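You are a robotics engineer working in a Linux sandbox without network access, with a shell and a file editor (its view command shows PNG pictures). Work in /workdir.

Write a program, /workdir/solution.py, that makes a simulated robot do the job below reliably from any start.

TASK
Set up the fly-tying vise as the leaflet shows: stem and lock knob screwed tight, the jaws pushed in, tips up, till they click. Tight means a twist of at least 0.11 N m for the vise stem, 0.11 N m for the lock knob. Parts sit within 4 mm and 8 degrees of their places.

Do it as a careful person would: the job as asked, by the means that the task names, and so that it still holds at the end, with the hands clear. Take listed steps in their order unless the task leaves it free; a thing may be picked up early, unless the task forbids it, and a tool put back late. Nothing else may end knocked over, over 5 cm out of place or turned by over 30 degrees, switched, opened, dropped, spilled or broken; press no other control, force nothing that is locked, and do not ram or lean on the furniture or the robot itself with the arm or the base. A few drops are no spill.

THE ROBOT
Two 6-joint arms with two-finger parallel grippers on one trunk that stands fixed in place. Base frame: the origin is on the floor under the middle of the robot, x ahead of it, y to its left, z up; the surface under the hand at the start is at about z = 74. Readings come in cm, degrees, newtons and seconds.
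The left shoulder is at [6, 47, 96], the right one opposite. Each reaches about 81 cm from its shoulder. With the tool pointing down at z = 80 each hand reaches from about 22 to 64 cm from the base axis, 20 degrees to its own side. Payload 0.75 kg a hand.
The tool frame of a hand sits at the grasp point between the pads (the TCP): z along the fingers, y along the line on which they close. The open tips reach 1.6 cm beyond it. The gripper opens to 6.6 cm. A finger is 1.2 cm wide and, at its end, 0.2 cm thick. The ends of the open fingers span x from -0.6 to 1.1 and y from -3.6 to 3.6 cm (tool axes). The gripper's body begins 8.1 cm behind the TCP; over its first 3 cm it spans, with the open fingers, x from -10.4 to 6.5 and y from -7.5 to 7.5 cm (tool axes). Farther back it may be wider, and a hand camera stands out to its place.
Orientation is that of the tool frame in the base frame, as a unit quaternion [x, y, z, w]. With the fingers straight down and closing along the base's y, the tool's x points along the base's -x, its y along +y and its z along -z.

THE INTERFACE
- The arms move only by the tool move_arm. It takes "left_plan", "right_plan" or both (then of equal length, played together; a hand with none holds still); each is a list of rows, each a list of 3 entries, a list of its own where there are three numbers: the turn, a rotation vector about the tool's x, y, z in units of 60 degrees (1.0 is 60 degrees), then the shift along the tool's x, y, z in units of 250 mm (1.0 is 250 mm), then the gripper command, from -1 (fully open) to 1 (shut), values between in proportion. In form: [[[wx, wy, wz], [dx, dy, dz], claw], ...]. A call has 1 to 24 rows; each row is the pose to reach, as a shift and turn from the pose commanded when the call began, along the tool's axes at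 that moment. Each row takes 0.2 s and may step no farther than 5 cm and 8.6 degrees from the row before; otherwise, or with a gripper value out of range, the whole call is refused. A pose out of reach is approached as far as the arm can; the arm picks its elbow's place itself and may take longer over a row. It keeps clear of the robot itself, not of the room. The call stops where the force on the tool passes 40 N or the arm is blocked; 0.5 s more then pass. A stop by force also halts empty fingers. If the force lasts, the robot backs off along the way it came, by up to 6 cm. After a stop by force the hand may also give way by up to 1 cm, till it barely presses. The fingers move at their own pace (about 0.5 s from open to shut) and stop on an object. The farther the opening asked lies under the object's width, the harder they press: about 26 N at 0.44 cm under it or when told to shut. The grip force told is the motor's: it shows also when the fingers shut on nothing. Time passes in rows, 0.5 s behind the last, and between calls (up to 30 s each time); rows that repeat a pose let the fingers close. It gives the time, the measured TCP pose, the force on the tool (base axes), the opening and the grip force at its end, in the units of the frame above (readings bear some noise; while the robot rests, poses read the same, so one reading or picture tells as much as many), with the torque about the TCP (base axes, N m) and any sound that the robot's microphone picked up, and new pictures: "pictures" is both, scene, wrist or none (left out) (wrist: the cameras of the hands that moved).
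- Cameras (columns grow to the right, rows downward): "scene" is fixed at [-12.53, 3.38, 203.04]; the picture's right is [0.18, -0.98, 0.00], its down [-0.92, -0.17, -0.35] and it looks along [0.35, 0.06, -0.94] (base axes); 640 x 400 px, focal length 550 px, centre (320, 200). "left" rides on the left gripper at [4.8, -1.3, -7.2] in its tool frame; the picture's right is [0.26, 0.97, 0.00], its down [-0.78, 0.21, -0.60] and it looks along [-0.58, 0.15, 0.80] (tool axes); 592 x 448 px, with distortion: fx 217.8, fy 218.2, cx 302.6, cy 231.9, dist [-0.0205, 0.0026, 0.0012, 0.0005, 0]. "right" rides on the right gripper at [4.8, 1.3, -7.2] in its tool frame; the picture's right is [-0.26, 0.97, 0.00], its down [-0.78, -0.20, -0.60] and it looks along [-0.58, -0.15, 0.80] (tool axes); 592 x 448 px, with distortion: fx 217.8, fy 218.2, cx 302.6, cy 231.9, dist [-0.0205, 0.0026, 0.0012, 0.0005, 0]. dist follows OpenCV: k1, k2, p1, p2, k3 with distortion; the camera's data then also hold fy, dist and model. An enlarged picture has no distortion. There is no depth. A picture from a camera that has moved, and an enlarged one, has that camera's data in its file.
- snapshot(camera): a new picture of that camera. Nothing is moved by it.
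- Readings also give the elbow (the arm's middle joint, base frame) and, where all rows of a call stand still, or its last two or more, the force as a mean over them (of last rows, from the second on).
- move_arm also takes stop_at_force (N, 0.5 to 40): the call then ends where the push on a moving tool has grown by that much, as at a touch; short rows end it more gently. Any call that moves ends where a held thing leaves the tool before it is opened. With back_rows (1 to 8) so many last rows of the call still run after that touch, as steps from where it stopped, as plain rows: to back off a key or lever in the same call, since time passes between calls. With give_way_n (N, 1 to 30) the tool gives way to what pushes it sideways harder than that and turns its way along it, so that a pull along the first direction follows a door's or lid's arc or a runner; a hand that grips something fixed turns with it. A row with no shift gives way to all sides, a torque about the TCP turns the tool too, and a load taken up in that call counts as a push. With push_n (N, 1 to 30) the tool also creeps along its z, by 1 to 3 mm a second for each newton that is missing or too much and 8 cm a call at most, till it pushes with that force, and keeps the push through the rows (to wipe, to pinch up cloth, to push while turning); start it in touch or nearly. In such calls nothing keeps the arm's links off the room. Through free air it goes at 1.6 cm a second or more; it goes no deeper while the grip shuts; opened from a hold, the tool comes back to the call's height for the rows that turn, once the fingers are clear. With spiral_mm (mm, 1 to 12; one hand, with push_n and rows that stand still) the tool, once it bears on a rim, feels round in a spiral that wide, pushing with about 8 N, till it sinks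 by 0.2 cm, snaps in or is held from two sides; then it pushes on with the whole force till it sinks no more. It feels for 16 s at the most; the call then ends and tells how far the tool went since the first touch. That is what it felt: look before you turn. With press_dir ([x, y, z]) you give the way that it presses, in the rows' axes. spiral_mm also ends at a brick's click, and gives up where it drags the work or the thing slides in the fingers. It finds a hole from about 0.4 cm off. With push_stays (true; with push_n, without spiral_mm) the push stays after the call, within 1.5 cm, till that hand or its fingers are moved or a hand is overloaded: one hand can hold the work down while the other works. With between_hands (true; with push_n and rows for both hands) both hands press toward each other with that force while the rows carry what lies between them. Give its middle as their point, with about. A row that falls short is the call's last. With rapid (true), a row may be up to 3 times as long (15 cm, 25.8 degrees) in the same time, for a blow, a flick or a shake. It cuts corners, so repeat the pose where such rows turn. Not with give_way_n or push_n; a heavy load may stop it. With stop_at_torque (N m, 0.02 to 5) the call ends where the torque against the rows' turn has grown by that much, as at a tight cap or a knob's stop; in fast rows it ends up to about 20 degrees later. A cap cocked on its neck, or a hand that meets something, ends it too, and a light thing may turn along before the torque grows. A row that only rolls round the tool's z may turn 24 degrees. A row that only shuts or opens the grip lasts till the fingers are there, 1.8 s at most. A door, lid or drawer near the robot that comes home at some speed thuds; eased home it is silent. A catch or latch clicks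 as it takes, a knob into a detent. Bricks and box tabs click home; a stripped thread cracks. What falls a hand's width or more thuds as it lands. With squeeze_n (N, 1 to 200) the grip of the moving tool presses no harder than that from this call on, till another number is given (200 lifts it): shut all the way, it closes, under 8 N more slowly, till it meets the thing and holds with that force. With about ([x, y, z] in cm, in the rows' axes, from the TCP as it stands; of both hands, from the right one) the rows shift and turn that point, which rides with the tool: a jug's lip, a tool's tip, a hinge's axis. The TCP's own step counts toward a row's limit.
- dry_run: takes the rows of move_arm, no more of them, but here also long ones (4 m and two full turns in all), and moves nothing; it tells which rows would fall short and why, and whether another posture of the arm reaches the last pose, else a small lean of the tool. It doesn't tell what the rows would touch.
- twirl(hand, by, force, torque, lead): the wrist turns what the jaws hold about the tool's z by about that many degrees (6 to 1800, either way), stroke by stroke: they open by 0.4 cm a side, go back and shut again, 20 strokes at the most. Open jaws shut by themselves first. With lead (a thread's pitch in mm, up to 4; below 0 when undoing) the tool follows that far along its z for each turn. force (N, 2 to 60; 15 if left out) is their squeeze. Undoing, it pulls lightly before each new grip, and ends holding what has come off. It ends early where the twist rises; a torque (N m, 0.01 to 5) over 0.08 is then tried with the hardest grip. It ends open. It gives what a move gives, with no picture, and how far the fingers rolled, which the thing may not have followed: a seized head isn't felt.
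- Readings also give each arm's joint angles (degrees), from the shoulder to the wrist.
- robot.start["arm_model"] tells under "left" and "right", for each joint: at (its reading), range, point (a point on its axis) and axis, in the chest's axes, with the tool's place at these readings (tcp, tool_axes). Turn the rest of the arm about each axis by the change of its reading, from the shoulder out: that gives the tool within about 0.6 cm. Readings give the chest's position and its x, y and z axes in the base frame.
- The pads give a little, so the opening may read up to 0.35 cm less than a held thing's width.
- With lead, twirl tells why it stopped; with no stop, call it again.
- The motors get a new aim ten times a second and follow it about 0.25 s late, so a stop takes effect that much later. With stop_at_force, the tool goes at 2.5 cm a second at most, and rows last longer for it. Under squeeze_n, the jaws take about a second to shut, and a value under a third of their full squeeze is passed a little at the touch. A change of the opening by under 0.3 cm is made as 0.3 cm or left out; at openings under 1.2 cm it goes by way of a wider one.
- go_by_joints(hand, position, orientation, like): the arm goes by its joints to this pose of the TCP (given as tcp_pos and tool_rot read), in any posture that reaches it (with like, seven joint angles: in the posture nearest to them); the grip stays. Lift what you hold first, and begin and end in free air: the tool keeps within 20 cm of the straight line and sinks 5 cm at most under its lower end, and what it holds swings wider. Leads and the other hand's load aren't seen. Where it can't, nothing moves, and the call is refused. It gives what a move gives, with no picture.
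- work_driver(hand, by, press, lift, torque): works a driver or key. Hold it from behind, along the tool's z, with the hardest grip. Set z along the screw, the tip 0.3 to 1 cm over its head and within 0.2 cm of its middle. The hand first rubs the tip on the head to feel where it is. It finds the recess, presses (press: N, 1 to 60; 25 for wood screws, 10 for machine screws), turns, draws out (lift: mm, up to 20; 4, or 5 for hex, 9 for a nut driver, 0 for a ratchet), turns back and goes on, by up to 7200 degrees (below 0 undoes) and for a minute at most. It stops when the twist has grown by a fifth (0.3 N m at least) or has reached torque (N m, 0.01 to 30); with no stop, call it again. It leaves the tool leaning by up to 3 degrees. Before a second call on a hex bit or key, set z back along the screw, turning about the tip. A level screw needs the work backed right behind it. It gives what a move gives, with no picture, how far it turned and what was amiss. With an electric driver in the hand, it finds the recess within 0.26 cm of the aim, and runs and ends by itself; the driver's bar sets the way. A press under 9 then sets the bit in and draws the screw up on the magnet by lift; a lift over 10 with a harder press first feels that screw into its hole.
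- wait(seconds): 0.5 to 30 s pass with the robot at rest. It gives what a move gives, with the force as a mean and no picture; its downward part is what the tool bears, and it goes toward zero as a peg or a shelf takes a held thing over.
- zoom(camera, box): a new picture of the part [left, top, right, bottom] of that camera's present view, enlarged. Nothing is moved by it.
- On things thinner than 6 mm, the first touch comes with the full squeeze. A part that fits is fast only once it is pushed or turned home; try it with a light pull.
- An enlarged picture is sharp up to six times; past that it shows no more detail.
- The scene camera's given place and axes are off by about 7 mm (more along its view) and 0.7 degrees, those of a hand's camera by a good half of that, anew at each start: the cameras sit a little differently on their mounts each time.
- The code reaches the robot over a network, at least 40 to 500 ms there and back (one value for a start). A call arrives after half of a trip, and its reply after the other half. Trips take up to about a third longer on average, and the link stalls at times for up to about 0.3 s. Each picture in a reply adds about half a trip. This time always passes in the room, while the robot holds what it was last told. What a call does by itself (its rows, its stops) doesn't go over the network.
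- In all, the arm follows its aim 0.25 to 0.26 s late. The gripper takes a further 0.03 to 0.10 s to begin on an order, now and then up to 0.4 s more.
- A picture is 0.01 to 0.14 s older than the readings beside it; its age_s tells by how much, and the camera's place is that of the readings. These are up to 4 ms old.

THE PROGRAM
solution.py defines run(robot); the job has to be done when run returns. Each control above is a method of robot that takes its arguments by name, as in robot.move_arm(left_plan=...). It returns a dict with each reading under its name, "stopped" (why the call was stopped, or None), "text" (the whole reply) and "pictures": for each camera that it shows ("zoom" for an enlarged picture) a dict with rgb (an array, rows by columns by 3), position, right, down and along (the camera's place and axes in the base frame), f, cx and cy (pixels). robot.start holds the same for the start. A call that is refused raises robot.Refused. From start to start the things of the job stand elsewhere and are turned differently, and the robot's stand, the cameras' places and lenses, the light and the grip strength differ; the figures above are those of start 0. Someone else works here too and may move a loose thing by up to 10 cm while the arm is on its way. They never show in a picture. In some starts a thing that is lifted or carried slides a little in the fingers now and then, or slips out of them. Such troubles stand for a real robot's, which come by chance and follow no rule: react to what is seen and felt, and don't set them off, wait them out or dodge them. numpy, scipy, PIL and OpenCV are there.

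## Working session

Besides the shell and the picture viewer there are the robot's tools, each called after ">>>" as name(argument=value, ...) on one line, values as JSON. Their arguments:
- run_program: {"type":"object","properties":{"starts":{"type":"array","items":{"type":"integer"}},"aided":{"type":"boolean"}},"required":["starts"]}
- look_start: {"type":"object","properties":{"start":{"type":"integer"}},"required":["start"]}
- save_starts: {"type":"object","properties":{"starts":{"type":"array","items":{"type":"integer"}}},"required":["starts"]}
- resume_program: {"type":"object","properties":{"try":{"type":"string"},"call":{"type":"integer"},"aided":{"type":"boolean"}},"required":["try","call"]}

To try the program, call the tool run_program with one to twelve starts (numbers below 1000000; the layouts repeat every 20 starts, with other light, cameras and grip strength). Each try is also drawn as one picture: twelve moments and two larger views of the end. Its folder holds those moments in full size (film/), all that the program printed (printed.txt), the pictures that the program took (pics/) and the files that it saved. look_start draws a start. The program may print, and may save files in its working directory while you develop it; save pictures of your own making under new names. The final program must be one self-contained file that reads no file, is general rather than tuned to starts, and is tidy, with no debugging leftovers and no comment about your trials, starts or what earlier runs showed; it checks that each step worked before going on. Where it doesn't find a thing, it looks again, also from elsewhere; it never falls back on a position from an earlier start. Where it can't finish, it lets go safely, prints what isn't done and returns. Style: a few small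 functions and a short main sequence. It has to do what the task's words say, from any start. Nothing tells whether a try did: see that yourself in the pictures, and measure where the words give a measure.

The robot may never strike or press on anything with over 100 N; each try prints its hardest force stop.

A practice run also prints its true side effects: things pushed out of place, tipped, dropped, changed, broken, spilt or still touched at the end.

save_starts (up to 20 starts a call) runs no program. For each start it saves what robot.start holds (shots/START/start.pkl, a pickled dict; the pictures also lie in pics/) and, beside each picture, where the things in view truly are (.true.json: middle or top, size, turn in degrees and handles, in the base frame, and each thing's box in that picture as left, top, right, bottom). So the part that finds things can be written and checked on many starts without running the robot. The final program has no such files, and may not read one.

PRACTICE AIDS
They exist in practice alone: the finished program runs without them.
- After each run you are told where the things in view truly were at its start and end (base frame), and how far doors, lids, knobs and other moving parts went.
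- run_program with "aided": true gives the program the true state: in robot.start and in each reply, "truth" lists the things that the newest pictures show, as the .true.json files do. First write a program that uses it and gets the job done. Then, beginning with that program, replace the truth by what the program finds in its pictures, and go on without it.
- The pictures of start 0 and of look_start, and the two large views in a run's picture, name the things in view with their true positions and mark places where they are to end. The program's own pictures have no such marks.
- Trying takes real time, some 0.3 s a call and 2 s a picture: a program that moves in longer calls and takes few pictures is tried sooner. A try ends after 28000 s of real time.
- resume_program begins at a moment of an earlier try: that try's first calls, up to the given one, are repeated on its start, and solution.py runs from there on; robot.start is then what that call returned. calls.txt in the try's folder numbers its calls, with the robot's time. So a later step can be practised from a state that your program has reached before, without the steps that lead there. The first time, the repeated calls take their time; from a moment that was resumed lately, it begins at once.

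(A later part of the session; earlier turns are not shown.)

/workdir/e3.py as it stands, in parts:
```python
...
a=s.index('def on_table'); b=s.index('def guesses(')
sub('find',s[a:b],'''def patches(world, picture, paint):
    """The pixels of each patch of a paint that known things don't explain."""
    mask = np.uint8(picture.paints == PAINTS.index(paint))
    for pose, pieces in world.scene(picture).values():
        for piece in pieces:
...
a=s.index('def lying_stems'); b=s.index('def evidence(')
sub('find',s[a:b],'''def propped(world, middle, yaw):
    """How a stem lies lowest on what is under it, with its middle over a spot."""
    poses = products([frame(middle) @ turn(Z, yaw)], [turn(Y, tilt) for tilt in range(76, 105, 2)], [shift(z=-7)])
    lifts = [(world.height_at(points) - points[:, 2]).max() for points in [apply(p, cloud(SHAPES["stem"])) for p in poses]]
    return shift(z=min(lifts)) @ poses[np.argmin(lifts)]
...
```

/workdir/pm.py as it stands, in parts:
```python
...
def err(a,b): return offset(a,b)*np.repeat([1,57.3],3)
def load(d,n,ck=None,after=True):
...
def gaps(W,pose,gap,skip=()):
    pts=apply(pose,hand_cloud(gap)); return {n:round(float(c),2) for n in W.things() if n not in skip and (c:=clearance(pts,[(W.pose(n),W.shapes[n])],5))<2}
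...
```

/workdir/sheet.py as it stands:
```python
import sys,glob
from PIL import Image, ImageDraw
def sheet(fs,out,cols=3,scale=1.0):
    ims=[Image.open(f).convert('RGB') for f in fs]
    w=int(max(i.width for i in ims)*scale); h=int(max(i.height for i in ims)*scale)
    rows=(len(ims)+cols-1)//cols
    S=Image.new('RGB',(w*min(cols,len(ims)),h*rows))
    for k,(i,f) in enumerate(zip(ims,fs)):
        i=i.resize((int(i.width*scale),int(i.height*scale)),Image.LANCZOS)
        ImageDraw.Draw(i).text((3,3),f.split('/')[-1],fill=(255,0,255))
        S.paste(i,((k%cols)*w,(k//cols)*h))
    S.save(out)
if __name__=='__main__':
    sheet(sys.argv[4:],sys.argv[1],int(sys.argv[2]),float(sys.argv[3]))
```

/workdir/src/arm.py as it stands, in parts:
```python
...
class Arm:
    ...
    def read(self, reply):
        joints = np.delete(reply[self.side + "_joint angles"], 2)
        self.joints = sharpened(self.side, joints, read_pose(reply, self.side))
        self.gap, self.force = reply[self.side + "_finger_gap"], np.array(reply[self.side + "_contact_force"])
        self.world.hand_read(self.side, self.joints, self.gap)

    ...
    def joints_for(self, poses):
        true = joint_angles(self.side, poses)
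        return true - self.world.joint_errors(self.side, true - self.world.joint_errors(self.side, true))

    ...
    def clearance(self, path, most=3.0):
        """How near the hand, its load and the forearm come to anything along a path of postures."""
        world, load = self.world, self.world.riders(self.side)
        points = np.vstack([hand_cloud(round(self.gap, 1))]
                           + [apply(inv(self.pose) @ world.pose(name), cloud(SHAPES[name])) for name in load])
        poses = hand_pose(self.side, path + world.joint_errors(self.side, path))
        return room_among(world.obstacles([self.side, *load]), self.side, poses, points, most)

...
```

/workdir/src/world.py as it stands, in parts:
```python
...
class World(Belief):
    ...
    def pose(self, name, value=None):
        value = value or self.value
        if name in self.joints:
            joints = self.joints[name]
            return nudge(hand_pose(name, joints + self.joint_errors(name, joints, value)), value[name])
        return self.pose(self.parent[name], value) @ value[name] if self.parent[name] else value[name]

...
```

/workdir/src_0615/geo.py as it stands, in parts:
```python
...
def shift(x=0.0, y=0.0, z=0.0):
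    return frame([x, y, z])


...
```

```bash
cd /workdir; for s in 105 113 116 119 107; do echo "=== $s"; grep -v "CHECKPOINT\| turn " runs/044_start$s/log.txt | grep -B4 -A7 "TROUBLE" | cut -c1-250; done | head -c 28000
```

```text
=== 105
[221 453s] grip cradle 2.1 [-0.07 -0.18  1.87]
[223 454s] look left cradle cradle 0.20 0.30 |jaws board -0.15 moved [-0.07  0.02  0.11 -0.28  0.22  0.62]
[224 457s]    stop at {'left': [24.3, 20.9, 0.0, 92.4, 11.2, 60.8, 102.4], 'right': [10.1, -26.1, 0.0, 110.9, -0.2, 84.6, 10.3]} {'left': [-1.5, 2.0, -0.2], 'right': [1.7, 0.7, 0.3]}
[224 457s]    ! move_arm stopped in row 5 (left hand): the held thing left the tool; the commanded pose is now the measured one ['stopped in row 5 (left hand): the held thing left the tool; the commanded pose is now the measured one']
[224 457s] TROUBLE the left arm was stopped: stopped in row 5 (left hand): the held thing left the tool; the commanded pose is now the measured one
[233 473s] discover jaws [0.06, 0.03, -0.06, -0.06, -0.08, 0.05] ('table', array([ 53.25,  36.37,  75.73,   1.25,  -0.37, 102.42])) {'jaws': ([50.9, 39.9, 77.2], 84.0, 90)}
[233 473s] discover cradle [0.84, -0.24, -0.02, -0.01, -0.01, -0.3, -0.07, -0.07, -0.06, -0.07] ('table', array([ 44.42,  30.59,  74.71,  -3.75,   2.6 , 105.21])) {'cradle': ([42.0, 36.4, 76.9], -75.0, 4)}
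[233 473s] plan cradle left 1.36 [ 0.04 -0.    2.17] tilt 12
[237 502s] look left cradle cradle 0.37 0.39 0.38 |pedestal -0.18 |jaws board 0.17 |jaws 0.17 moved [-0.1  -0.05 -0.18 -0.09  0.01 -0.06]
[239 505s] look left cradle cradle 0.26 0.23 |jaws board 0.17 |jaws 0.14 moved [ 0.07 -0.12 -0.08  0.39  0.08 -0.2 ]
[242 511s] grip cradle 2.1 [0.43 0.11 2.2 ]
[244 513s] look left cradle cradle 0.38 0.41 0.44 |pedestal -0.10 |jaws board -0.20 |jaws 0.13 moved [0.05 0.01 0.14 1.11 2.73 0.06]
--
[272 569s] look left head head 0.07 |stem board 0.05 |knob 0.05 moved [ 0.11 -0.08 -0.01  0.28  0.07 -0.13]
[274 573s] grip head 2.34 [0.63 0.   2.08]
[275 575s]    stop at {'left': [51.1, 51.2, 0.0, 66.6, 30.8, 42.0, -56.7], 'right': [9.5, -25.6, 0.0, 110.9, 0.3, 84.7, 9.7]} {'left': [-0.3, -0.3, 0.2], 'right': [-0.8, -0.6, 0.2]}
[275 575s]    ! move_arm stopped in row 3 (left hand): the held thing left the tool; the commanded pose is now the measured one ['stopped in row 3 (left hand): the held thing left the tool; the commanded pose is now the measured one']
[275 575s] TROUBLE the left arm was stopped: stopped in row 3 (left hand): the held thing left the tool; the commanded pose is now the measured one
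[284 591s] discover head [0.52, 0.06, 0.02, 0.03, 0.0, -0.13, -0.45, -0.44, -0.45, -0.41] ('table', array([40.33, -5.75, 74.64, -0.29, -1.78, 91.37])) {'head': ([40.8, -6.4, 75.9], 88.0, 90)}
[284 591s] plan head left 1.97 [ 0.59 -0.    2.23] tilt 24
[288 605s] look left head head 0.12 0.13 |stem board 0.27 moved [-0.28  0.08 -0.16  0.97 -0.73 -1.  ]
[290 608s] look left head head 0.15 0.13 |stem board 0.20 moved [ 0.1  -0.01  0.    0.13  0.14 -0.06]
[292 612s] grip head 2.34 [ 0.42 -0.05  2.16]
[294 613s] look left head head 0.14 0.15 |stem board -0.09 |knob 0.12 moved [ 0.02 -0.03  0.02  0.36  0.02 -0.46]
[296 619s] look left head head 0.13 0.16 |pedestal -0.11 |jaws board 0.13 |cradle 0.23 |sleeve 0.38 moved [ 0.01  0.    0.    0.11  0.04 -0.03]
--
[299 624s] look left head head 0.15 0.16 |stem 0.53 0.46 0.23 0.43 |pedestal 0.51 -0.07 |jaws board 0.12 |jaws 0.38 |dish -0.01 |cradle 0.26 |sleeve 0.32 moved [ 0.    0.   -0.    0.02  0.01 -0.03]
[301 630s] look left head head 0.16 0.15 moved [ 0.   -0.    0.    0.02 -0.04  0.08]
[302 630s] look right head head 0.17 0.17 |stem 0.31 0.30 moved [ 0.07  0.01 -0.29  0.04 -0.16  0.1 ]
[302 630s] backed head [-0.21  0.04  3.76 -0.36 -0.33 11.07] [-3.7  2.9 -1.3]
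[303 630s] TROUBLE a move was refused: row 1 steps farther than a row can; nothing moved
[307 636s] look left head head 0.16 0.16 |pedestal -0.25 |jaws board 0.11 |jaws 0.41 |cradle 0.19 |sleeve 0.55 moved [-0.    0.    0.01  0.01 -0.08 -0.03]
[307 636s] aside head [29.89  5.46 74.09  0.    0.   45.  ]
[311 661s] look left head head 0.17 0.17 |stem board 0.43 moved [ 0.01 -0.    0.   -0.   -0.    0.01]
[315 668s] look left head head 0.11 moved [ 0.05 -0.11  0.06  0.07  0.25 -0.05]
[322 683s] discover jaws [-0.02, -0.02, -0.01, -0.07, -0.09, -0.02] ('table', array([ 24.02, -41.96,  74.86,   0.  ,   0.  , 180.01])) {'jaws': ([50.9, 39.9, 77.2], 82.0, 90)}
[322 683s] discover head [0.59, 0.17, 0.21, 0.21, 0.18, -0.1, -0.35, -0.35, -0.38, -0.33] ('table', array([29.81,  5.31, 73.81,  0.01,  0.07, 45.38])) {'head': ([29.6, 4.2, 75.1], 38.0, 90)}
[322 683s] plan head left 1.34 [0.73 0.   2.18] tilt -12
=== 113
[259 426s] look right knob knob 0.33 0.36 0.33 |stem board 1.07 moved [ 0.46  0.17 -0.11 -0.52  6.72  0.32]
[261 428s] look right knob knob 0.20 0.20 |stem board 1.35 moved [0.27 0.03 0.02 0.01 1.12 0.01]
[262 430s]    stop at {'left': [10.0, -25.9, 0.0, 110.3, 0.2, 84.8, 10.5], 'right': [18.7, 39.4, 0.0, 114.5, 81.4, 57.9, 30.7]} {'left': [0.4, 0.0, 0.6], 'right': [0.1, 1.6, 2.7]}
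[262 430s]    ! move_arm stopped in row 3 (right hand): the force on the tool passed its limit at 40 N (the readings are from after the stop); the commanded pose is now the measured one ['stopped in row 3 (right hand): the force on the tool passed it
[262 430s] TROUBLE the right arm was stopped: stopped in row 3 (right hand): the force on the tool passed its limit at 40 N (the readings are from after the stop); the commanded pose is now the measured one
[272 444s] discover jaws [0.05, 0.02, -0.17, -0.19, -0.08, -0.07] ('table', array([ 45.73,  34.15,  76.65,   0.33,  -1.46, 102.78])) {'jaws': ([44.5, 38.9, 77.2], 93.0, 90)}
[272 444s] discover knob [0.82, -0.05, 0.08, -0.05, 0.22, -0.16, -0.25] ('table', array([ 35.89, -16.07,  75.16,   0.82,  -4.51,  -2.1 ])) {'knob': ([35.6, -16.0, 75.5], -92.0, 0)}
[272 444s] plan knob right 1.61 [ 0.49 -0.28  1.73] tilt 50
[275 452s] look right knob knob 0.03 |stem board 0.48 moved [ 0.19 -0.03 -0.07 -1.43 -3.27  2.84]
[277 454s] look right knob knob 0.06 |stem board 0.10 moved [ 0.03 -0.14 -0.02  0.33 -0.07  0.12]
[279 457s] grip knob 2.29 [1.09 0.   1.44]
[281 458s] look right knob knob 0.18 0.18 |stem board 0.37 moved [-0.05  0.02  0.01 -0.23 -0.49  0.53]
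--
[414 667s] look left jaws jaws 0.26 0.29 |head 0.48 0.28 moved [-0.03  0.   -0.01  0.27 -0.01 -0.09]
[415 667s] look right jaws jaws 0.34 0.24 |head 0.21 0.17 moved [ 0.13  0.16 -0.19 -2.41  0.37  0.28]
[415 667s] slide [ 0.34 -0.27 -0.   -2.26  0.38  2.38] [ 3.6 -7.6 -1.3]  TRUE ped (35.5 14.7 75.4; 101.0) jaws [ 6.37  0.66 18.1 ] yaw -96 tilt 89
[415 667s] steady right [ 0.27 -1.02  4.49] tilt 75
[416 671s] TROUBLE there is no free way for the right arm
[423 685s] look left jaws jaws 0.59 0.59 0.59 |pedestal 0.00 |stem board 0.20 |head 0.67 |dish 0.48 |knob 0.92 moved [-0.   -0.01 -0.02  0.41  0.09 -0.07]
[426 687s] discover jaws [-0.03, -0.05, -0.15, -0.18, -0.05] ('left', array([ 35.94,  15.27,  92.12,   5.94,   2.85, -69.32])) {'jaws': ([37.0, 11.1, 92.2], -99.0, 95)}
[429 694s] look left jaws jaws 0.61 0.28 |pedestal -0.23 |stem board 0.17 moved [-0.1   0.13 -0.81  1.42  8.12  2.07]
[432 699s] discover jaws [0.31, 0.27, 0.26, 0.26, 0.24] ('left', array([ 36.71,  12.18,  91.65,   8.45,   4.66, -75.28])) {'jaws': ([37.6, 7.9, 91.4], -98.0, 98)}
[434 702s] look right jaws jaws 0.20 0.18 0.18 |head 0.33 0.26 |jaws board -0.00 |dish 0.02 |cradle 0.49 |sleeve -0.11 |knob 0.28 moved [-0.15 -0.31  0.26  0.29  0.32  0.24]
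[435 702s] look left jaws jaws 0.27 0.27 |head 0.08 |pedestal -0.28 |stem board 0.10 |dish 0.03 |cradle 0.70 moved [-0.03  0.02  0.07 -0.17 -0.12  0.11]
[437 706s] look left jaws jaws 0.22 0.23 |head 0.53 0.42 0.27 moved [ 0.03 -0.01 -0.02  0.13 -0.1   0.08]
=== 116
[116 210s] look left pedestal pedestal -0.17 |stem 0.27 0.27 |stem board 0.26 |jaws board 0.17 |jaws 0.27 |dish 0.15 |knob 0.12 moved [-0.08  0.12  0.24 -0.08 -0.06  0.49]
[119 218s] look right pedestal stem 0.22 0.21 moved [-0.1  -0.4   0.25  0.4  -0.03  0.13]
[120 218s] look right stem stem 0.25 0.25 moved [ 0.05  0.01 -0.13 -0.34  0.2  -0.12]
[120 218s] tight stem False {'stem'} [-0.01 -0.    1.8   0.06  0.03  0.64]  TRUE ped (45.1 11.6 75.4; 18.0) stem [ 0.02  0.03 10.6 ] yaw 179 tilt 0 head [14.09 16.49  1.9 ] yaw -110 tilt 90 dish [ -0.92 -26.47   1.8 ] yaw 37 tilt 0 cradle [-16.99 -30
[120 218s] TROUBLE there is no way to take the dish
[130 259s] discover dish [0.57, 0.82, 0.29, 0.19, 0.48, 0.34, -0.09, -0.06, -0.06, -0.12] ('table', array([39.19, 35.4 , 74.52, -0.21, -1.64, 55.15])) {'dish': ([41.6, 38.3, 75.8], -125.0, 0)}
[130 259s] plan dish left 2.53 [0.92 0.   1.72] tilt -42
[134 279s] look left dish dish 0.02 |jaws board -0.23 |jaws 0.49 moved [ 0.22  0.34  0.1  -1.28  0.9  -0.37]
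[136 282s] look left dish dish 0.02 |jaws board -0.25 |jaws 0.28 moved [ 0.04 -0.09 -0.07  0.03  0.61 -0.22]
[138 285s] grip dish 2.08 [-0.44 -0.04  1.63]
[140 286s] look left dish dish 0.13 0.11 |jaws board -0.32 |jaws 0.09 moved [ 0.05 -0.01 -0.05 -1.23  0.12  0.82]
[143 296s] look left dish dish 0.63 0.14 |pedestal 0.29 |jaws board -0.08 |jaws 0.28 |stem 0.47 moved [-0.01  0.    0.05 -1.96  2.22  1.97]
--
[214 432s] grip cradle 2.08 [0.42 0.03 2.04]
[216 433s] look left cradle cradle 0.96 0.80 0.40 |pedestal 0.33 |stem board 0.30 |jaws board 0.21 |knob 0.39 moved [ 0.95 -0.08  1.07  3.18 14.72 -0.4 ]
[217 436s]    stop at {'left': [-0.3, 43.3, 0.0, 76.3, 22.9, 61.6, -102.8], 'right': [9.2, -25.8, 0.0, 110.8, 0.5, 84.6, 9.3]} {'left': [-1.2, -0.4, 0.2], 'right': [-0.3, -0.8, -0.2]}
[217 436s]    ! move_arm stopped in row 1 (left hand): the held thing left the tool; the commanded pose is now the measured one ['stopped in row 1 (left hand): the held thing left the tool; the commanded pose is now the measured one']
[217 436s] TROUBLE the left arm was stopped: stopped in row 1 (left hand): the held thing left the tool; the commanded pose is now the measured one
[228 452s] discover cradle [0.55, -0.01, -0.06, -0.16, -0.21, -0.11, -0.19, -0.21, -0.21, -0.16] ('table', array([ 55.99,  40.96,  74.1 ,  -3.8 ,   1.42, 100.92])) {'cradle': ([55.1, 47.0, 76.1], -79.0, 4)}
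[228 452s] plan cradle left 1.00 [-0.01 -0.    1.92] tilt 12
[232 475s] look left cradle cradle 0.28 0.29 |jaws board 0.28 moved [ 0.12 -0.24  0.21  0.97  0.09 -0.3 ]
[234 477s] look left cradle cradle 0.17 0.16 moved [ 0.08 -0.11 -0.    0.48  0.09 -0.26]
[236 480s] grip cradle 2.04 [ 0.5  -0.16  1.84]
[238 481s] look left cradle cradle 0.19 0.18 moved [-0.02 -0.05  0.08  0.71 -1.67 -0.48]
[240 486s] look left cradle cradle 0.22 0.26 |pedestal -0.16 |jaws board -0.04 |jaws 0.23 |dish 0.02 |sleeve 0.25 |stem 0.42 moved [ 0.02 -0.02  0.01  0.33  1.06 -0.25]
--
[268 539s] grip head 2.32 [ 0.59 -0.05  2.05]
[270 540s] look left head head 0.73 0.68 0.68 |stem board -0.09 moved [ 0.  0.  0. -0. -0.  0.]
[271 542s]    stop at {'left': [52.7, 53.2, 0.0, 57.2, 22.1, 48.9, -44.0], 'right': [9.8, -25.4, 0.0, 110.6, 0.2, 84.9, 10.3]} {'left': [1.6, -2.1, -1.5], 'right': [1.0, 0.1, 1.4]}
[271 542s]    ! move_arm stopped in row 1 (left hand): the held thing left the tool; the commanded pose is now the measured one ['stopped in row 1 (left hand): the held thing left the tool; the commanded pose is now the measured one']
[271 542s] TROUBLE the left arm was stopped: stopped in row 1 (left hand): the held thing left the tool; the commanded pose is now the measured one
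[280 558s] discover jaws [-0.05, -0.02, -0.19, -0.03, -0.16, -0.07] ('table', array([ 22.75,  -0.92,  74.77,  69.29, -69.29, -69.29])) {'jaws': ([45.4, 32.8, 77.2], 36.0, 90)}
[280 558s] discover knob [0.64, -0.25, -0.1, -0.17, -0.16, -0.1] ('table', array([49.18,  0.8 , 74.3 ,  3.09, -3.46,  2.76])) {'knob': ([49.8, 0.8, 74.7], -19.0, 0)}
[280 558s] discover head [0.52, 0.08, 0.13, 0.06, 0.05, -0.05, -0.48, -0.37, -0.48, -0.35] ('table', array([39.03, -6.83, 74.48,  0.24, -2.85, 95.77])) {'head': ([40.8, -7.2, 75.9], 92.0, 90)}
[280 558s] plan head left 2.74 [0.95 0.   2.07] tilt -24
[284 573s] look left head head 0.12 |stem board -0.00 moved [ 0.07  0.4  -0.36 -1.61  1.22  0.26]
[286 575s] look left head head 0.07 |stem board -0.13 moved [-0.01 -0.01  0.   -0.29  0.35 -0.38]
[288 579s] grip head 2.32 [-0.27  0.1   2.26]
=== 119
[223 360s] grip head 2.35 [0.33 0.05 2.06]
[225 362s] look left head head 0.22 0.20 |stem board 0.33 moved [-0.02 -0.01 -0.05  0.43 -0.   -0.28]
[226 364s]    stop at {'left': [48.6, 40.3, 0.0, 61.2, 11.8, 64.0, -64.5], 'right': [9.2, -25.7, 0.0, 111.4, 0.5, 84.2, 9.2]} {'left': [-1.5, 1.9, -0.4], 'right': [-0.2, 0.7, -0.6]}
[226 364s]    ! move_arm stopped in row 3 (left hand): the held thing left the tool; the commanded pose is now the measured one ['stopped in row 3 (left hand): the held thing left the tool; the commanded pose is now the measured one']
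[226 364s] TROUBLE the left arm was stopped: stopped in row 3 (left hand): the held thing left the tool; the commanded pose is now the measured one
[237 378s] discover jaws [-0.23, -0.21, -0.13, -0.25, -0.2, -0.25] ('table', array([63.04,  8.08, 74.81, 89.45, 11.78, 11.78])) {'jaws': ([45.7, 38.0, 77.2], 66.0, 90)}
[237 378s] discover head [-0.11, 0.1, 0.48, 0.1, -0.12, 0.15, -0.58, -0.58, -0.53, -0.59] ('table', array([41.28, -1.48, 74.78, -0.54, -0.7 , 70.17])) {'head': ([42.3, -2.7, 75.9], 67.0, 90)}
[237 378s] plan head left 1.47 [0.68 0.   1.94] tilt -12
[241 393s] look left head head 0.18 0.18 |stem board 0.01 moved [-0.31 -0.   -0.12 -1.74  0.16 -0.23]
[243 395s] look left head head 0.16 0.17 |stem board -0.11 moved [-0.16 -0.01  0.05 -0.66 -0.05 -0.16]
[248 404s] grip head 2.35 [0.01 0.16 2.55]
[250 405s] look left head head 0.86 0.81 0.69 |stem board -0.05 moved [-0.  0.  0.  0.  0.  0.]
[251 407s]    stop at {'left': [50.2, 56.9, 0.0, 45.4, 12.5, 70.2, 113.0], 'right': [9.6, -24.9, 0.0, 110.1, 0.2, 84.7, 9.9]} {'left': [-1.6, 2.4, -0.3], 'right': [0.6, -0.1, -0.6]}
[251 407s]    ! move_arm stopped in row 1 (left hand): the held thing left the tool; the commanded pose is now the measured one ['stopped in row 1 (left hand): the held thing left the tool; the commanded pose is now the measured one']
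[251 407s] TROUBLE the left arm was stopped: stopped in row 1 (left hand): the held thing left the tool; the commanded pose is now the measured one
[262 422s] discover jaws [-0.17, -0.15, -0.22, -0.25, -0.19, -0.13] ('table', array([ 66.68,  10.27,  74.82, -89.45, -11.78,  11.78])) {'jaws': ([45.7, 38.0, 77.2], 66.0, 90)}
[262 422s] discover head [0.59, 0.25, 0.09, 0.17, 0.3, 0.1, -0.25, -0.22, -0.25, -0.23] ('table', array([41.41, -1.84, 74.42, -0.85, -1.18, 73.74])) {'head': ([42.1, -3.1, 75.9], 71.0, 90)}
[262 422s] plan head left 3.02 [0.73 0.   2.18] tilt -12
[266 436s] look left head head 0.14 0.14 |stem board 0.11 moved [-0.01  0.25 -0.27 -0.13  0.65  0.32]
[268 438s] look left head head 0.14 0.13 |stem board -0.05 moved [-0.12  0.02 -0.03 -0.66 -0.13 -0.22]
[270 441s] grip head 2.35 [0.06 0.21 2.17]
[272 442s] look left head head 0.15 0.15 |stem board -0.07 moved [-0.02  0.04  0.01 -1.51 -0.05 -0.65]
=== 107
[134 219s] grip dish 2.03 [1.04 0.08 1.62]
[136 221s] look left dish dish 0.57 0.45 0.28 |jaws board 0.20 |cradle 0.33 |sleeve 0.59 moved [-0.26  0.01  0.33 -8.3   0.19 -7.19]
[137 223s]    stop at {'left': [-9.8, 27.6, 0.0, 102.1, 45.6, 80.2, -144.9], 'right': [9.9, -25.7, 0.0, 110.5, 0.2, 84.6, 9.9]} {'left': [-1.9, -0.6, 1.2], 'right': [0.5, 0.7, 0.6]}
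[137 223s]    ! move_arm stopped in row 5 (left hand): the held thing left the tool; the commanded pose is now the measured one ['stopped in row 5 (left hand): the held thing left the tool; the commanded pose is now the measured one']
[137 223s] TROUBLE the left arm was stopped: stopped in row 5 (left hand): the held thing left the tool; the commanded pose is now the measured one
[146 237s] discover dish [0.51, 0.89, -0.04, 0.08, 0.16, 0.08, -0.17, -0.21, -0.19, -0.22] ('table', array([  41.6 ,   45.32,   74.61,   -0.52,   -1.05, -161.22])) {'dish': ([37.1, 44.6, 75.8], 19.0, 0)}
[146 237s] plan dish left 3.07 [0.92 0.   1.72] tilt -42
[151 260s] look left dish dish 0.11 |jaws board -0.04 |jaws 0.20 moved [ 0.08 -0.38 -0.1   0.72  0.11  0.05]
[153 262s] look left dish dish -0.02 |jaws board -0.10 |jaws 0.13 moved [ 0.1  -0.15 -0.06  0.06  0.12 -0.03]
[155 265s] grip dish 2.09 [-0.46 -0.11  1.81]
[157 267s] look left dish dish 0.13 0.13 |jaws board -0.34 |jaws 0.07 moved [ 0.1   0.    0.01 -1.14  0.46  0.93]
[159 271s] look left dish dish 0.16 0.16 |pedestal 0.16 |stem board 0.08 |stem 0.44 moved [ 0.01  0.01  0.01 -0.28  0.03  0.02]
```

```bash
cd /workdir; cat src/kin.py; grep -h "plan jaws" runs/04[24]_*/log.txt | cut -c1-100; for d in runs/04[24]_*; do echo $d $(grep -c "peck jaws" $d/log.txt) $(grep -h "plan jaws" $d/log.txt | cut -d']' -f2- | cut -c12-60); done
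```

```text
# ---------------------------------------------------------------- the arms' kinematics

UPPER_ARM, FOREARM, HAND, ELBOW_SET = 30.594, 30.0, 20.0, 11.31
HANDED = {"left": -1, "right": 1}
LOWEST, HIGHEST = np.array([-80, -95, 22, -172, 12, -172]), np.array([110, 66, 168, 172, 120, 172])


def spin(axis, degrees):
    """Turn matrices about the y (1) or z (2) axis for any array of angles."""
    cos, sin = np.cos(np.radians(degrees)), np.sin(np.radians(degrees))
    a, b = (axis + 1) % 3, (axis + 2) % 3
    matrix = np.zeros(np.shape(cos) + (3, 3))
    matrix[..., axis, axis], matrix[..., a, a], matrix[..., b, b] = 1, cos, cos
    matrix[..., a, b], matrix[..., b, a] = -sin, sin
    return matrix


def shoulder(side):
    return np.array([6.0, -47.0 * HANDED[side], 96.0])


def hand_pose(side, joints):
    """The tool poses for joint angles (..., 6)."""
    q, sign = np.moveaxis(joints, -1, 0), HANDED[side]
    waist = spin(2, sign * q[0])
    upper, fore = waist @ spin(1, q[1] + ELBOW_SET), waist @ spin(1, q[1] + q[2])
    pose = np.zeros(np.shape(q[0]) + (4, 4))
    pose[..., :3, :3], pose[..., 3, 3] = fore @ spin(2, sign * q[3]) @ spin(1, q[4]) @ spin(2, sign * q[5]), 1
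    pose[..., :3, 3] = shoulder(side) + UPPER_ARM * upper[..., 2] + FOREARM * fore[..., 2] + HAND * pose[..., :3, 2]
    return pose


def joint_angles(side, poses):
    """The joint angles for tool poses (..., 4, 4), with the elbow up and the wrist always bent the same way."""
    sign, out = HANDED[side], np.moveaxis(poses[..., :3, 3] - HAND * poses[..., :3, 2] - shoulder(side), -1, 0)
    span, pitch = norm(out, axis=0), np.degrees(np.arctan2(np.hypot(out[0], out[1]), out[2]))
    at_shoulder, at_wrist = [np.degrees(np.arccos(np.clip((a * a + span ** 2 - b * b) / (2 * a * span), -1, 1)))
                             for a, b in ((UPPER_ARM, FOREARM), (FOREARM, UPPER_ARM))]
    rest = np.swapaxes(spin(2, heading(out)) @ spin(1, pitch + at_wrist), -1, -2) @ poses[..., :3, :3]
    return np.stack([sign * heading(out), pitch - at_shoulder - ELBOW_SET, at_shoulder + at_wrist + ELBOW_SET,
                     sign * heading([rest[..., 0, 2], rest[..., 1, 2]]),
                     np.degrees(np.arccos(np.clip(rest[..., 2, 2], -1, 1))),
                     sign * heading([-rest[..., 2, 0], rest[..., 2, 1]])], axis=-1)


def forearm(side, joints):
    """Frames whose z runs along the forearm."""
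    return hand_pose(side, joints * (np.arange(6) < 3)) @ shift(z=-HAND - FOREARM)


def neighbours(side, joints):
    """The tool pose, and the six poses with one joint turned by a tenth of a degree."""
    return hand_pose(side, joints[..., None, :] + np.vstack([np.zeros(6), np.eye(6) * 0.1]))


def leverage(side, joints):
    """How far the hand's weight sinks for a turn of each joint, in half metres a radian."""
    poses = neighbours(side, joints)
    heights = poses[..., 2, 3] - 11 * poses[..., 2, 2]
    return (heights[..., :1] - heights[..., 1:]) / np.radians(0.1) / 50


def sharpened(side, joints, pose):
    """Rounded joint readings, made finer by the tool pose read with them."""
    here, *others = neighbours(side, joints)
    weights = np.repeat([6, 30], 3)
    slopes = np.array([offset(here, other) * weights for other in others]) / 0.1
    return joints + np.linalg.solve(slopes @ slopes.T + np.eye(6), slopes @ (offset(here, pose) * weights))


def strain(joints):
    """How awkward postures are: it grows near the joints' limits and a straight wrist, and is endless beyond them."""
    room = np.minimum(joints - LOWEST, HIGHEST - joints)
    return np.where((room > 0).all(-1), np.exp(-np.abs(room) / 12).sum(-1), np.inf)


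[374 686s] plan jaws left 0.84 [3.47 0.   1.08] tilt -12
[383 658s] plan jaws left 0.85 [3.47 0.   1.08] tilt -12
[368 601s] plan jaws left 0.77 [ 3.94 -0.    1.17] tilt 12
[493 909s] plan jaws left 0.81 [ 3.94 -0.    1.17] tilt 12
[533 961s] plan jaws left 0.89 [4.33 0.   1.08] tilt -12
[427 742s] plan jaws left 1.13 [3.47 0.   1.08] tilt -12
[480 1000s] plan jaws left 0.78 [ 3.94 -0.    1.17] tilt 12
[403 678s] plan jaws left 0.75 [ 3.94 -0.    1.17] tilt 12
[369 611s] plan jaws left 0.86 [3.47 0.   1.08] tilt -12
[415 678s] plan jaws left 1.11 [3.7  0.   1.15] tilt 0
[381 612s] plan jaws left 0.80 [3.86 0.   1.17] tilt 12
[377 774s] plan jaws left 1.10 [3.47 0.   1.08] tilt -12
[411 639s] plan jaws left 0.83 [ 3.94 -0.    1.17] tilt 12
[440 856s] plan jaws left 0.79 [4.33 0.   1.08] tilt -12
[359 600s] plan jaws left 0.77 [3.86 0.   1.17] tilt 12
[438 821s] plan jaws left 1.28 [3.47 0.   1.08] tilt -12
[415 664s] plan jaws left 0.75 [ 3.94 -0.    1.17] tilt 12
runs/042_start3 1 left 0.84 [3.47 0. 1.08] tilt -12
runs/042_start40 1 left 0.85 [3.47 0. 1.08] tilt -12
runs/042_start44 0
runs/042_start47 2 left 0.77 [ 3.94 -0. 1.17] tilt 12
runs/042_start48 0
runs/042_start49 1 left 0.81 [ 3.94 -0. 1.17] tilt 12
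runs/042_start51 1 left 0.89 [4.33 0. 1.08] tilt -12
runs/042_start53 0
runs/044_start104 6 left 1.13 [3.47 0. 1.08] tilt -12
runs/044_start105 1 left 0.78 [ 3.94 -0. 1.17] tilt 12
runs/044_start107 1 left 0.75 [ 3.94 -0. 1.17] tilt 12
runs/044_start108 4 left 0.86 [3.47 0. 1.08] tilt -12
runs/044_start111 2 left 1.11 [3.7 0. 1.15] tilt 0
runs/044_start113 7 left 0.80 [3.86 0. 1.17] tilt 12
runs/044_start114 2 left 1.10 [3.47 0. 1.08] tilt -12
runs/044_start115 2 left 0.83 [ 3.94 -0. 1.17] tilt 12
runs/044_start116 2 left 0.79 [4.33 0. 1.08] tilt -12
runs/044_start117 4 left 0.77 [3.86 0. 1.17] tilt 12
runs/044_start118 12 left 1.28 [3.47 0. 1.08] tilt -12
runs/044_start119 3 left 0.75 [ 3.94 -0. 1.17] tilt 12
```

```bash
cd /workdir; python3 sheet.py s1.jpg 2 1.0 runs/044_start113/L259*.jpg runs/044_start113/L261*.jpg; ls v/s1.jpg s1.jpg 2>/dev/null; grep -v "CHECKPOINT\| turn " runs/044_start113/log.txt | grep "knob" | head -12 | cut -c1-250
```

```text
s1.jpg
[18 17s] discover knob [0.52, 0.21, -0.05, -0.03, 0.05, -0.12] ('table', array([ 36.23, -16.47,  74.98,  -4.31, -15.39,  -0.75])) {'knob': ([35.7, -16.0, 75.5], -92.0, 0)}
[36 70s] look left stem stem 0.30 0.28 0.37 |pedestal 0.35 0.34 0.11 |stem board 0.28 |head 0.43 |sleeve -0.04 |knob 0.55 moved [-0.28 -0.43  0.31 -0.13 -0.32 -0.35]
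[167 269s] look left sleeve sleeve 0.14 0.13 |stem board 0.56 |head 0.23 |knob 0.44 moved [ 0.35 -0.07 -0.09  0.73  3.89 -0.36]
[169 273s] look left sleeve sleeve 0.07 |pedestal -0.11 |stem board 0.19 |head 0.16 |dish -0.06 |knob 0.17 |stem 0.31 moved [ 0.   -0.    0.01  0.05  0.35  0.02]
[172 278s] look left sleeve sleeve -0.02 |stem 0.35 0.34 0.33 0.32 |pedestal 0.30 0.23 |stem board 0.16 |head 0.22 |dish 0.21 |knob 0.07 moved [-0.    0.    0.    0.02  0.05  0.01]
[254 412s] plan knob right 1.96 [ 0.28 -1.04  1.44] tilt -58
[259 426s] look right knob knob 0.33 0.36 0.33 |stem board 1.07 moved [ 0.46  0.17 -0.11 -0.52  6.72  0.32]
[261 428s] look right knob knob 0.20 0.20 |stem board 1.35 moved [0.27 0.03 0.02 0.01 1.12 0.01]
[272 444s] discover knob [0.82, -0.05, 0.08, -0.05, 0.22, -0.16, -0.25] ('table', array([ 35.89, -16.07,  75.16,   0.82,  -4.51,  -2.1 ])) {'knob': ([35.6, -16.0, 75.5], -92.0, 0)}
[272 444s] plan knob right 1.61 [ 0.49 -0.28  1.73] tilt 50
[275 452s] look right knob knob 0.03 |stem board 0.48 moved [ 0.19 -0.03 -0.07 -1.43 -3.27  2.84]
[277 454s] look right knob knob 0.06 |stem board 0.10 moved [ 0.03 -0.14 -0.02  0.33 -0.07  0.12]
```

View /workdir/s1.jpg

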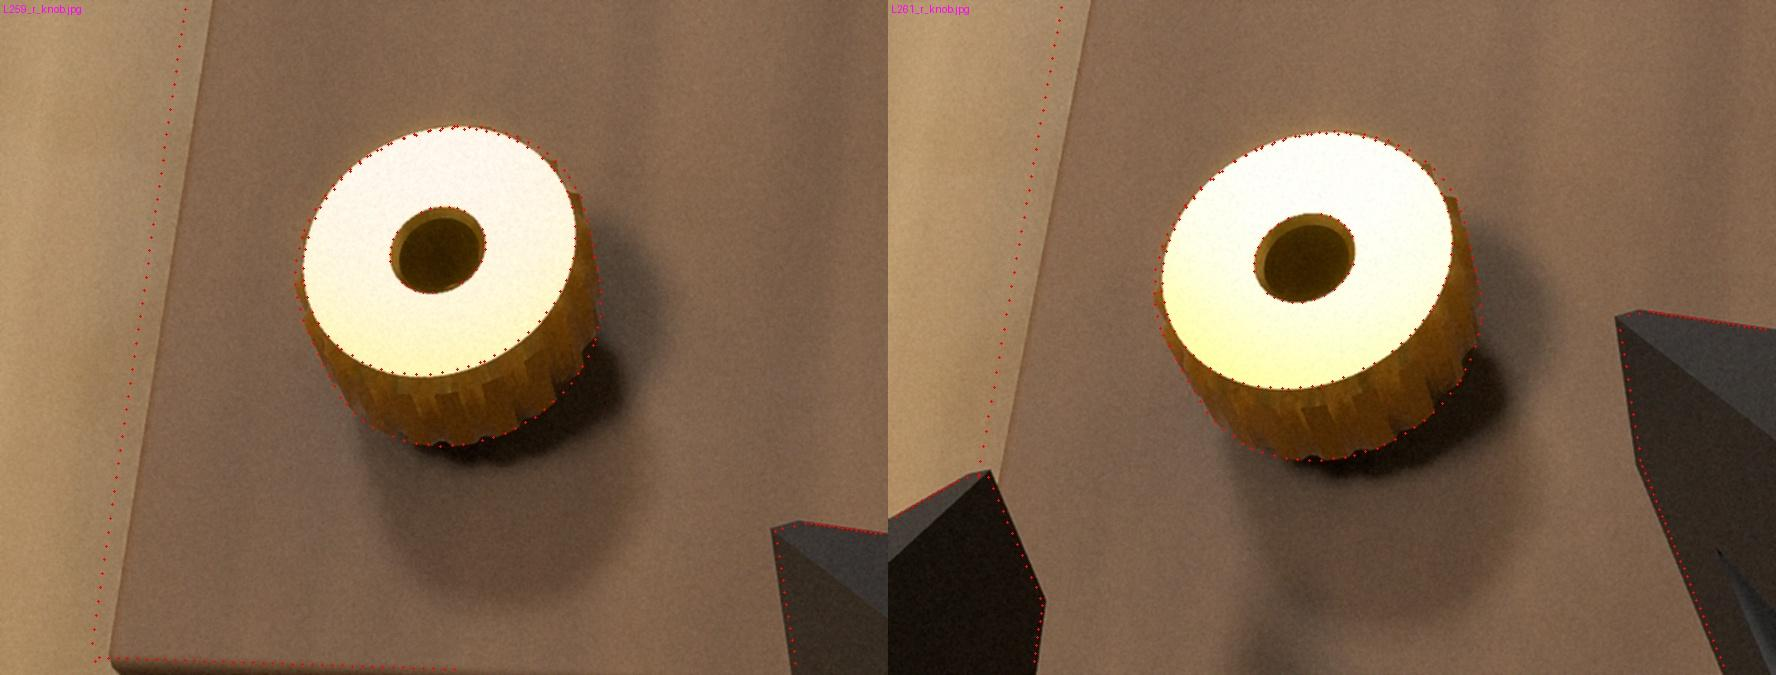

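```bash
cd /workdir; for s in 104 108 117 119 116; do echo "== $s"; grep -h "peck jaws\|backed jaws\|slide " runs/044_start$s/log.txt | cut -c1-200; done; cat sheet.py
```

```text
== 104
[445 772s] backed jaws [ 2.4  -0.39 -0.54  0.81 -0.24 -3.63] [ 3.8 -4.1 -1. ]
[449 779s] peck jaws [ 2.03  0.12 -0.23  0.35 -0.25  2.04] sunk -0.03 trim [0. 0. 0.] [8.8, -4.8, -2.4]  TRUE ped (40.5 4.5 75.4; 168.0) jaws [ 8.07  1.07 17.7 ] yaw 91 tilt 90
[452 784s] peck jaws [ 2.08  0.03  0.02 -0.51 -0.64 -3.96] sunk -0.08 trim [0. 0. 0.] [5.1, 0.2, -1.5]  TRUE ped (40.5 4.5 75.4; 168.0) jaws [ 8.09  0.97 18.  ] yaw 102 tilt 90
[455 787s] backed jaws [ 3.09  0.31  0.01  0.45 -0.36  3.43] [-2.   4.7 -1.5]
[459 794s] peck jaws [ 2.04  0.18 -0.3  -1.11 -0.22  0.19] sunk -0.04 trim [ 0.   -0.01 -0.01] [6.6, -5.1, -3.1]  TRUE ped (40.5 4.5 75.4; 168.0) jaws [ 8.09  0.97 17.7 ] yaw 94 tilt 90
[462 798s] peck jaws [ 2.01  0.29  0.07 -0.47 -0.55  1.13] sunk -0.01 trim [ 0.   -0.01 -0.01] [3.2, 3.0, -3.7]  TRUE ped (40.5 4.5 75.4; 168.0) jaws [ 8.07  1.07 18.1 ] yaw 106 tilt 90
[465 802s] backed jaws [ 2.96 -0.04  0.07  0.18  0.33  1.14] [-3.   2.9 -1.4]
[468 807s] peck jaws [ 2.02 -0.07 -0.24 -0.47 -0.48  0.02] sunk -0.02 trim [ 0.   -0.11 -0.03] [7.7, -3.7, -4.2]  TRUE ped (40.5 4.5 75.4; 168.0) jaws [ 8.09  0.46 17.8 ] yaw 107 tilt 90
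[471 811s] peck jaws [ 1.34 -0.03  0.06  0.09  0.51 -0.6 ] sunk 0.66 trim [ 0.   -0.11 -0.03] [-0.3, 4.4, -3.0]  TRUE ped (40.5 4.5 75.4; 168.0) jaws [ 7.49  0.43 18.  ] yaw 38 tilt 90
[474 815s] slide [ 0.59 -0.02  0.02 -0.37  0.42 -0.48] [ 3.1 -2.1  2.1]  TRUE ped (40.5 4.5 75.4; 168.0) jaws [ 6.68  0.37 18.  ] yaw 55 tilt 90
[477 818s] slide [ 0.19 -0.02  0.03 -0.45 -0.12 -0.15] [ 5.3 -3.6 -1. ]  TRUE ped (40.5 4.5 75.4; 168.0) jaws [ 6.27  0.38 18.  ] yaw 145 tilt 90
== 108
[387 639s] backed jaws [ 2.88  0.08 -0.1   0.53 -0.67 -0.47] [-2.7  2.3 -1.3]
[390 644s] peck jaws [ 1.99  0.39 -0.3   0.72  0.22  2.04] sunk -1.00 trim [0. 0. 0.] [6.5, -0.2, -3.1]  TRUE ped (38.9 6.0 75.4; -148.0) jaws [ 8.14  0.59 17.7 ] yaw -51 tilt 91
[393 648s] backed jaws [ 2.85 -0.13  0.21  0.15 -0.32 -1.72] [-1.9  2.1 -1.2]
[396 653s] peck jaws [ 1.98  0.3  -0.2   0.85  0.29  2.06] sunk -1.00 trim [ 0.   -0.14  0.11] [5.9, -1.1, -1.2]  TRUE ped (38.9 6.0 75.4; -148.0) jaws [ 8.18  0.46 17.8 ] yaw -52 tilt 91
[399 656s] backed jaws [ 2.81 -0.5   0.11  0.36 -0.22 -1.58] [-2.6  2.1 -0.5]
[402 661s] peck jaws [ 1.98  0.2  -0.14  0.64  0.4   2.01] sunk 0.02 trim [ 0.   -0.24  0.18] [6.2, 0.0, -2.8]  TRUE ped (38.9 6.0 75.4; -148.0) jaws [ 8.12  0.37 17.8 ] yaw -32 tilt 91
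[405 665s] peck jaws [ 0.49 -0.13  0.05  0.2   0.9   0.3 ] sunk 1.51 trim [ 0.   -0.24  0.18] [-0.2, 1.3, -3.4]  TRUE ped (38.9 6.0 75.4; -148.0) jaws [ 6.64 -0.12 18.  ] yaw -18 tilt 91
[408 670s] slide [ 0.15  0.    0.03 -1.    0.27 -0.67] [ 6.5 -3.6 -2.2]  TRUE ped (38.9 6.0 75.4; -148.0) jaws [ 6.33 -0.04 18.  ] yaw 89 tilt 90
== 117
[377 630s] backed jaws [ 3.15 -0.18 -0.07  0.8   0.27  2.02] [ 2.2 -2.  -0.4]
[380 635s] peck jaws [ 2.02  0.34 -0.01  0.04 -0.1  -1.64] sunk -0.02 trim [0. 0. 0.] [7.4, -3.4, -2.3]  TRUE ped (36.2 16.0 75.4; -178.0) jaws [ 8.09 -0.44 18.  ] yaw -94 tilt 90
[383 639s] peck jaws [ 2.03  0.46  0.02  0.29 -0.53  0.4 ] sunk -1.00 trim [0. 0. 0.] [5.9, -0.9, -4.6]  TRUE ped (36.2 16.0 75.4; -178.0) jaws [ 8.19 -0.25 18.1 ] yaw -148 tilt 89
[386 643s] backed jaws [ 2.52 -0.22 -0.09 -0.5   0.42  0.81] [-2.5  2.1 -2.2]
[389 648s] peck jaws [ 1.61 -0.02 -0.    0.17  0.24 -1.11] sunk 0.39 trim [ 0.   -0.16 -0.01] [3.0, -0.5, -1.8]  TRUE ped (36.2 16.0 75.4; -178.0) jaws [ 7.67 -0.83 18.  ] yaw -73 tilt 90
[392 653s] peck jaws [ 1.41 -0.07  0.04 -0.75  2.12 -0.87] sunk 0.59 trim [ 0.   -0.16 -0.01] [-0.3, 2.6, -3.5]  TRUE ped (36.2 16.0 75.4; -178.0) jaws [ 7.57 -0.83 17.9 ] yaw -24 tilt 92
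[395 656s] slide [ 0.82 -0.05  0.02 -0.51  0.22 -0.32] [ 1.6 -0.9 -0.4]  TRUE ped (36.2 16.0 75.4; -178.0) jaws [ 6.98 -0.7  18.  ] yaw -85 tilt 90
[398 661s] slide [ 0.21 -0.09  0.01 -1.97  0.1   0.54] [ 3.3 -1.6 -0.9]  TRUE ped (36.2 16.0 75.4; -178.0) jaws [ 6.28 -0.58 18.  ] yaw -88 tilt 90
== 119
[434 692s] backed jaws [ 2.69 -0.25 -0.43  0.02  0.41  0.89] [-2.1  1.9 -0.4]
[437 698s] peck jaws [ 2.02 -0.27 -0.01 -0.06 -0.29  0.01] sunk -0.02 trim [0. 0. 0.] [-2.2, 7.8, -0.7]  TRUE ped (41.0 16.5 75.4; -89.0) jaws [ 8.09 -0.87 18.  ] yaw 99 tilt 90
[440 702s] peck jaws [ 2.03 -0.36 -0.   -0.25 -0.24  0.38] sunk -1.00 trim [0. 0. 0.] [1.0, 4.1, -3.2]  TRUE ped (41.0 16.5 75.4; -89.0) jaws [ 8.08 -0.97 18.  ] yaw 94 tilt 90
[443 705s] backed jaws [ 2.72 -0.04  0.1  -0.64  0.16  0.05] [ 2.5 -1.8 -0.8]
[446 710s] peck jaws [ 1.32  0.02  0.01  0.16  0.35 -0.26] sunk 0.68 trim [0.   0.13 0.  ] [-0.7, 1.5, -2.5]  TRUE ped (41.0 16.5 75.4; -89.0) jaws [ 7.49 -0.56 18.  ] yaw -4 tilt 90
[449 714s] slide [ 0.3  -0.04  0.02 -0.42  0.33  0.4 ] [-1.3  0.7 -1.9]  TRUE ped (41.0 16.5 75.4; -89.0) jaws [ 6.39 -0.54 18.  ] yaw 13 tilt 90
== 116
[459 893s] backed jaws [ 2.94  0.11 -0.18 -0.61 -0.65  0.08] [-3.   3.1 -1.4]
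[462 898s] peck jaws [ 1.88  0.02 -0.01 -0.35  0.05 -0.1 ] sunk 0.12 trim [0. 0. 0.] [-9.4, 2.7, 0.0]  TRUE ped (45.4 11.5 75.4; 17.0) jaws [ 8.  -0.6 18. ] yaw 92 tilt 90
[465 903s] peck jaws [ 0.99 -0.01  0.02  0.07 -0.39 -0.32] sunk 1.01 trim [0. 0. 0.] [-0.3, -1.6, -6.9]  TRUE ped (45.4 11.5 75.4; 17.0) jaws [ 7.15 -0.65 18.1 ] yaw 157 tilt 89
[468 908s] slide [ 0.21  0.01  0.03  0.03 -0.03 -0.34] [-3.3  1.  -2. ]  TRUE ped (45.4 11.5 75.4; 17.0) jaws [ 6.32 -0.61 18.1 ] yaw 149 tilt 89
import sys,glob
from PIL import Image, ImageDraw
def sheet(fs,out,cols=3,scale=1.0):
    ims=[Image.open(f).convert('RGB') for f in fs]
    w=int(max(i.width for i in ims)*scale); h=int(max(i.height for i in ims)*scale)
    rows=(len(ims)+cols-1)//cols
    S=Image.new('RGB',(w*min(cols,len(ims)),h*rows))
    for k,(i,f) in enumerate(zip(ims,fs)):
        i=i.resize((int(i.width*scale),int(i.height*scale)),Image.LANCZOS)
        ImageDraw.Draw(i).text((3,3),f.split('/')[-1],fill=(255,0,255))
        S.paste(i,((k%cols)*w,(k//cols)*h))
    S.save(out)
if __name__=='__main__':
    sheet(sys.argv[4:],sys.argv[1],int(sys.argv[2]),float(sys.argv[3]))
```

```bash
cd /workdir; cat pm.py; export OMP_NUM_THREADS=1 OPENBLAS_NUM_THREADS=1; cat > t_x.py <<'E'
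exec(open('/workdir/pm.py').read())
d='runs/044_start113'
for call in (259,261):
    r=load(d,call); W=r[1] if not isinstance(r,World) else r
    print([type(x) for x in r])
    break
E
timeout 100 python3 t_x.py
```

```text
exec(open('/workdir/dev1.py').read())
def log(*a): print(*a)
def truth(*a): return ''
def err(a,b): return offset(a,b)*np.repeat([1,57.3],3)
def load(d,n,ck=None,after=True):
    ck=ck or sorted(glob.glob(d+'/ck_*.pkl'))[0]
    CALLS,w,aa=pickle.load(open(ck,'rb'))
    keep,w2,gaps,side,wood,pic=pickle.load(open(d+'/L%03d.pkl'%n,'rb'))
    W=World(); W.__dict__.update(w2 if after else keep,shapes=dict(SHAPES)); arms=[Arm.__new__(Arm) for _ in aa]
    for a,dd,o in zip(arms,aa,arms[::-1]):
        a.__dict__.update(dd,robot=None,world=W,other=o); a.joints=W.joints[a.side]; a.gap=gaps[a.side]; W.hand_read(a.side,a.joints,a.gap)
    arms.sort(key=lambda a:a.side)
    return W,arms,Picture(side,pic,wood)
def gaps(W,pose,gap,skip=()):
    pts=apply(pose,hand_cloud(gap)); return {n:round(float(c),2) for n in W.things() if n not in skip and (c:=clearance(pts,[(W.pose(n),W.shapes[n])],5))<2}
def stock(path):
    w,on,wood,pics,gaps,true=pickle.load(open(path,'rb'))
    W=World(); W.__dict__.update(w,shapes=dict(SHAPES))
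    for s in HANDED: W.shapes[s]=fingers(round(gaps.get(s,6.6),2))+HAND_BODY[:3]
    out=[]
    for side,eye,hands,d in pics:
        p=Picture(side,d,wood[side]); p.eye=eye; p.hands={k:(v[0],fingers(round(float(2*(v[2][0,1]-0.03)),2))+HAND_BODY[:3]) for k,v in hands.items()}; out.append(p)
    return W,out,on,true
def arms_for(W,d):
    CALLS,w,aa=pickle.load(open(sorted(glob.glob(d+'/ck_*.pkl'))[0],'rb')); arms=[Arm.__new__(Arm) for _ in aa]
    for a,dd,o in zip(arms,aa,arms[::-1]):
        a.__dict__.update(dd,robot=None,world=W,other=o); a.joints=PARKED.copy(); a.gap=6.6; W.hand_read(a.side,a.joints,a.gap)
    return sorted(arms,key=lambda a:a.side)
[<class '__main__.World'>, <class 'list'>, <class '__main__.Picture'>]
```

```bash
cd /workdir; export OMP_NUM_THREADS=1 OPENBLAS_NUM_THREADS=1; cat > t_x.py <<'E'
exec(open('/workdir/pm.py').read())
d='runs/044_start113'
W,arms,p=load(d,259,after=False); g=inv(W.pose('knob'))@W.pose('right')@shift(z=7)
for call,after in (259,False),(259,True),(261,True):
    W,arms,p=load(d,call,after=after); a=arms[1]
    print(err(np.eye(4),W.pose('knob')), a.clearance(a.joints_for(W.pose('knob')@g)[None]), gaps(W,W.pose('knob')@g,4.0))
E
timeout 100 python3 t_x.py
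```

```text
[ 35.98 -16.52  74.78  -8.43  -2.31  -0.79] -0.06325661848731157 {'table': 0.23, 'stem board': -0.06, 'knob': 0.77, 'right': -2.5}
[ 35.94 -16.42  74.76  -2.92  -0.62  -1.53] -1.2990564469141503 {'table': -1.3, 'stem board': -0.05, 'knob': 0.77, 'right': -2.47}
[ 35.93 -16.4   74.76  -2.22  -0.35  -1.66] -1.499358142407047 {'table': -1.5, 'stem board': -0.05, 'knob': 0.77, 'right': -2.46}
```

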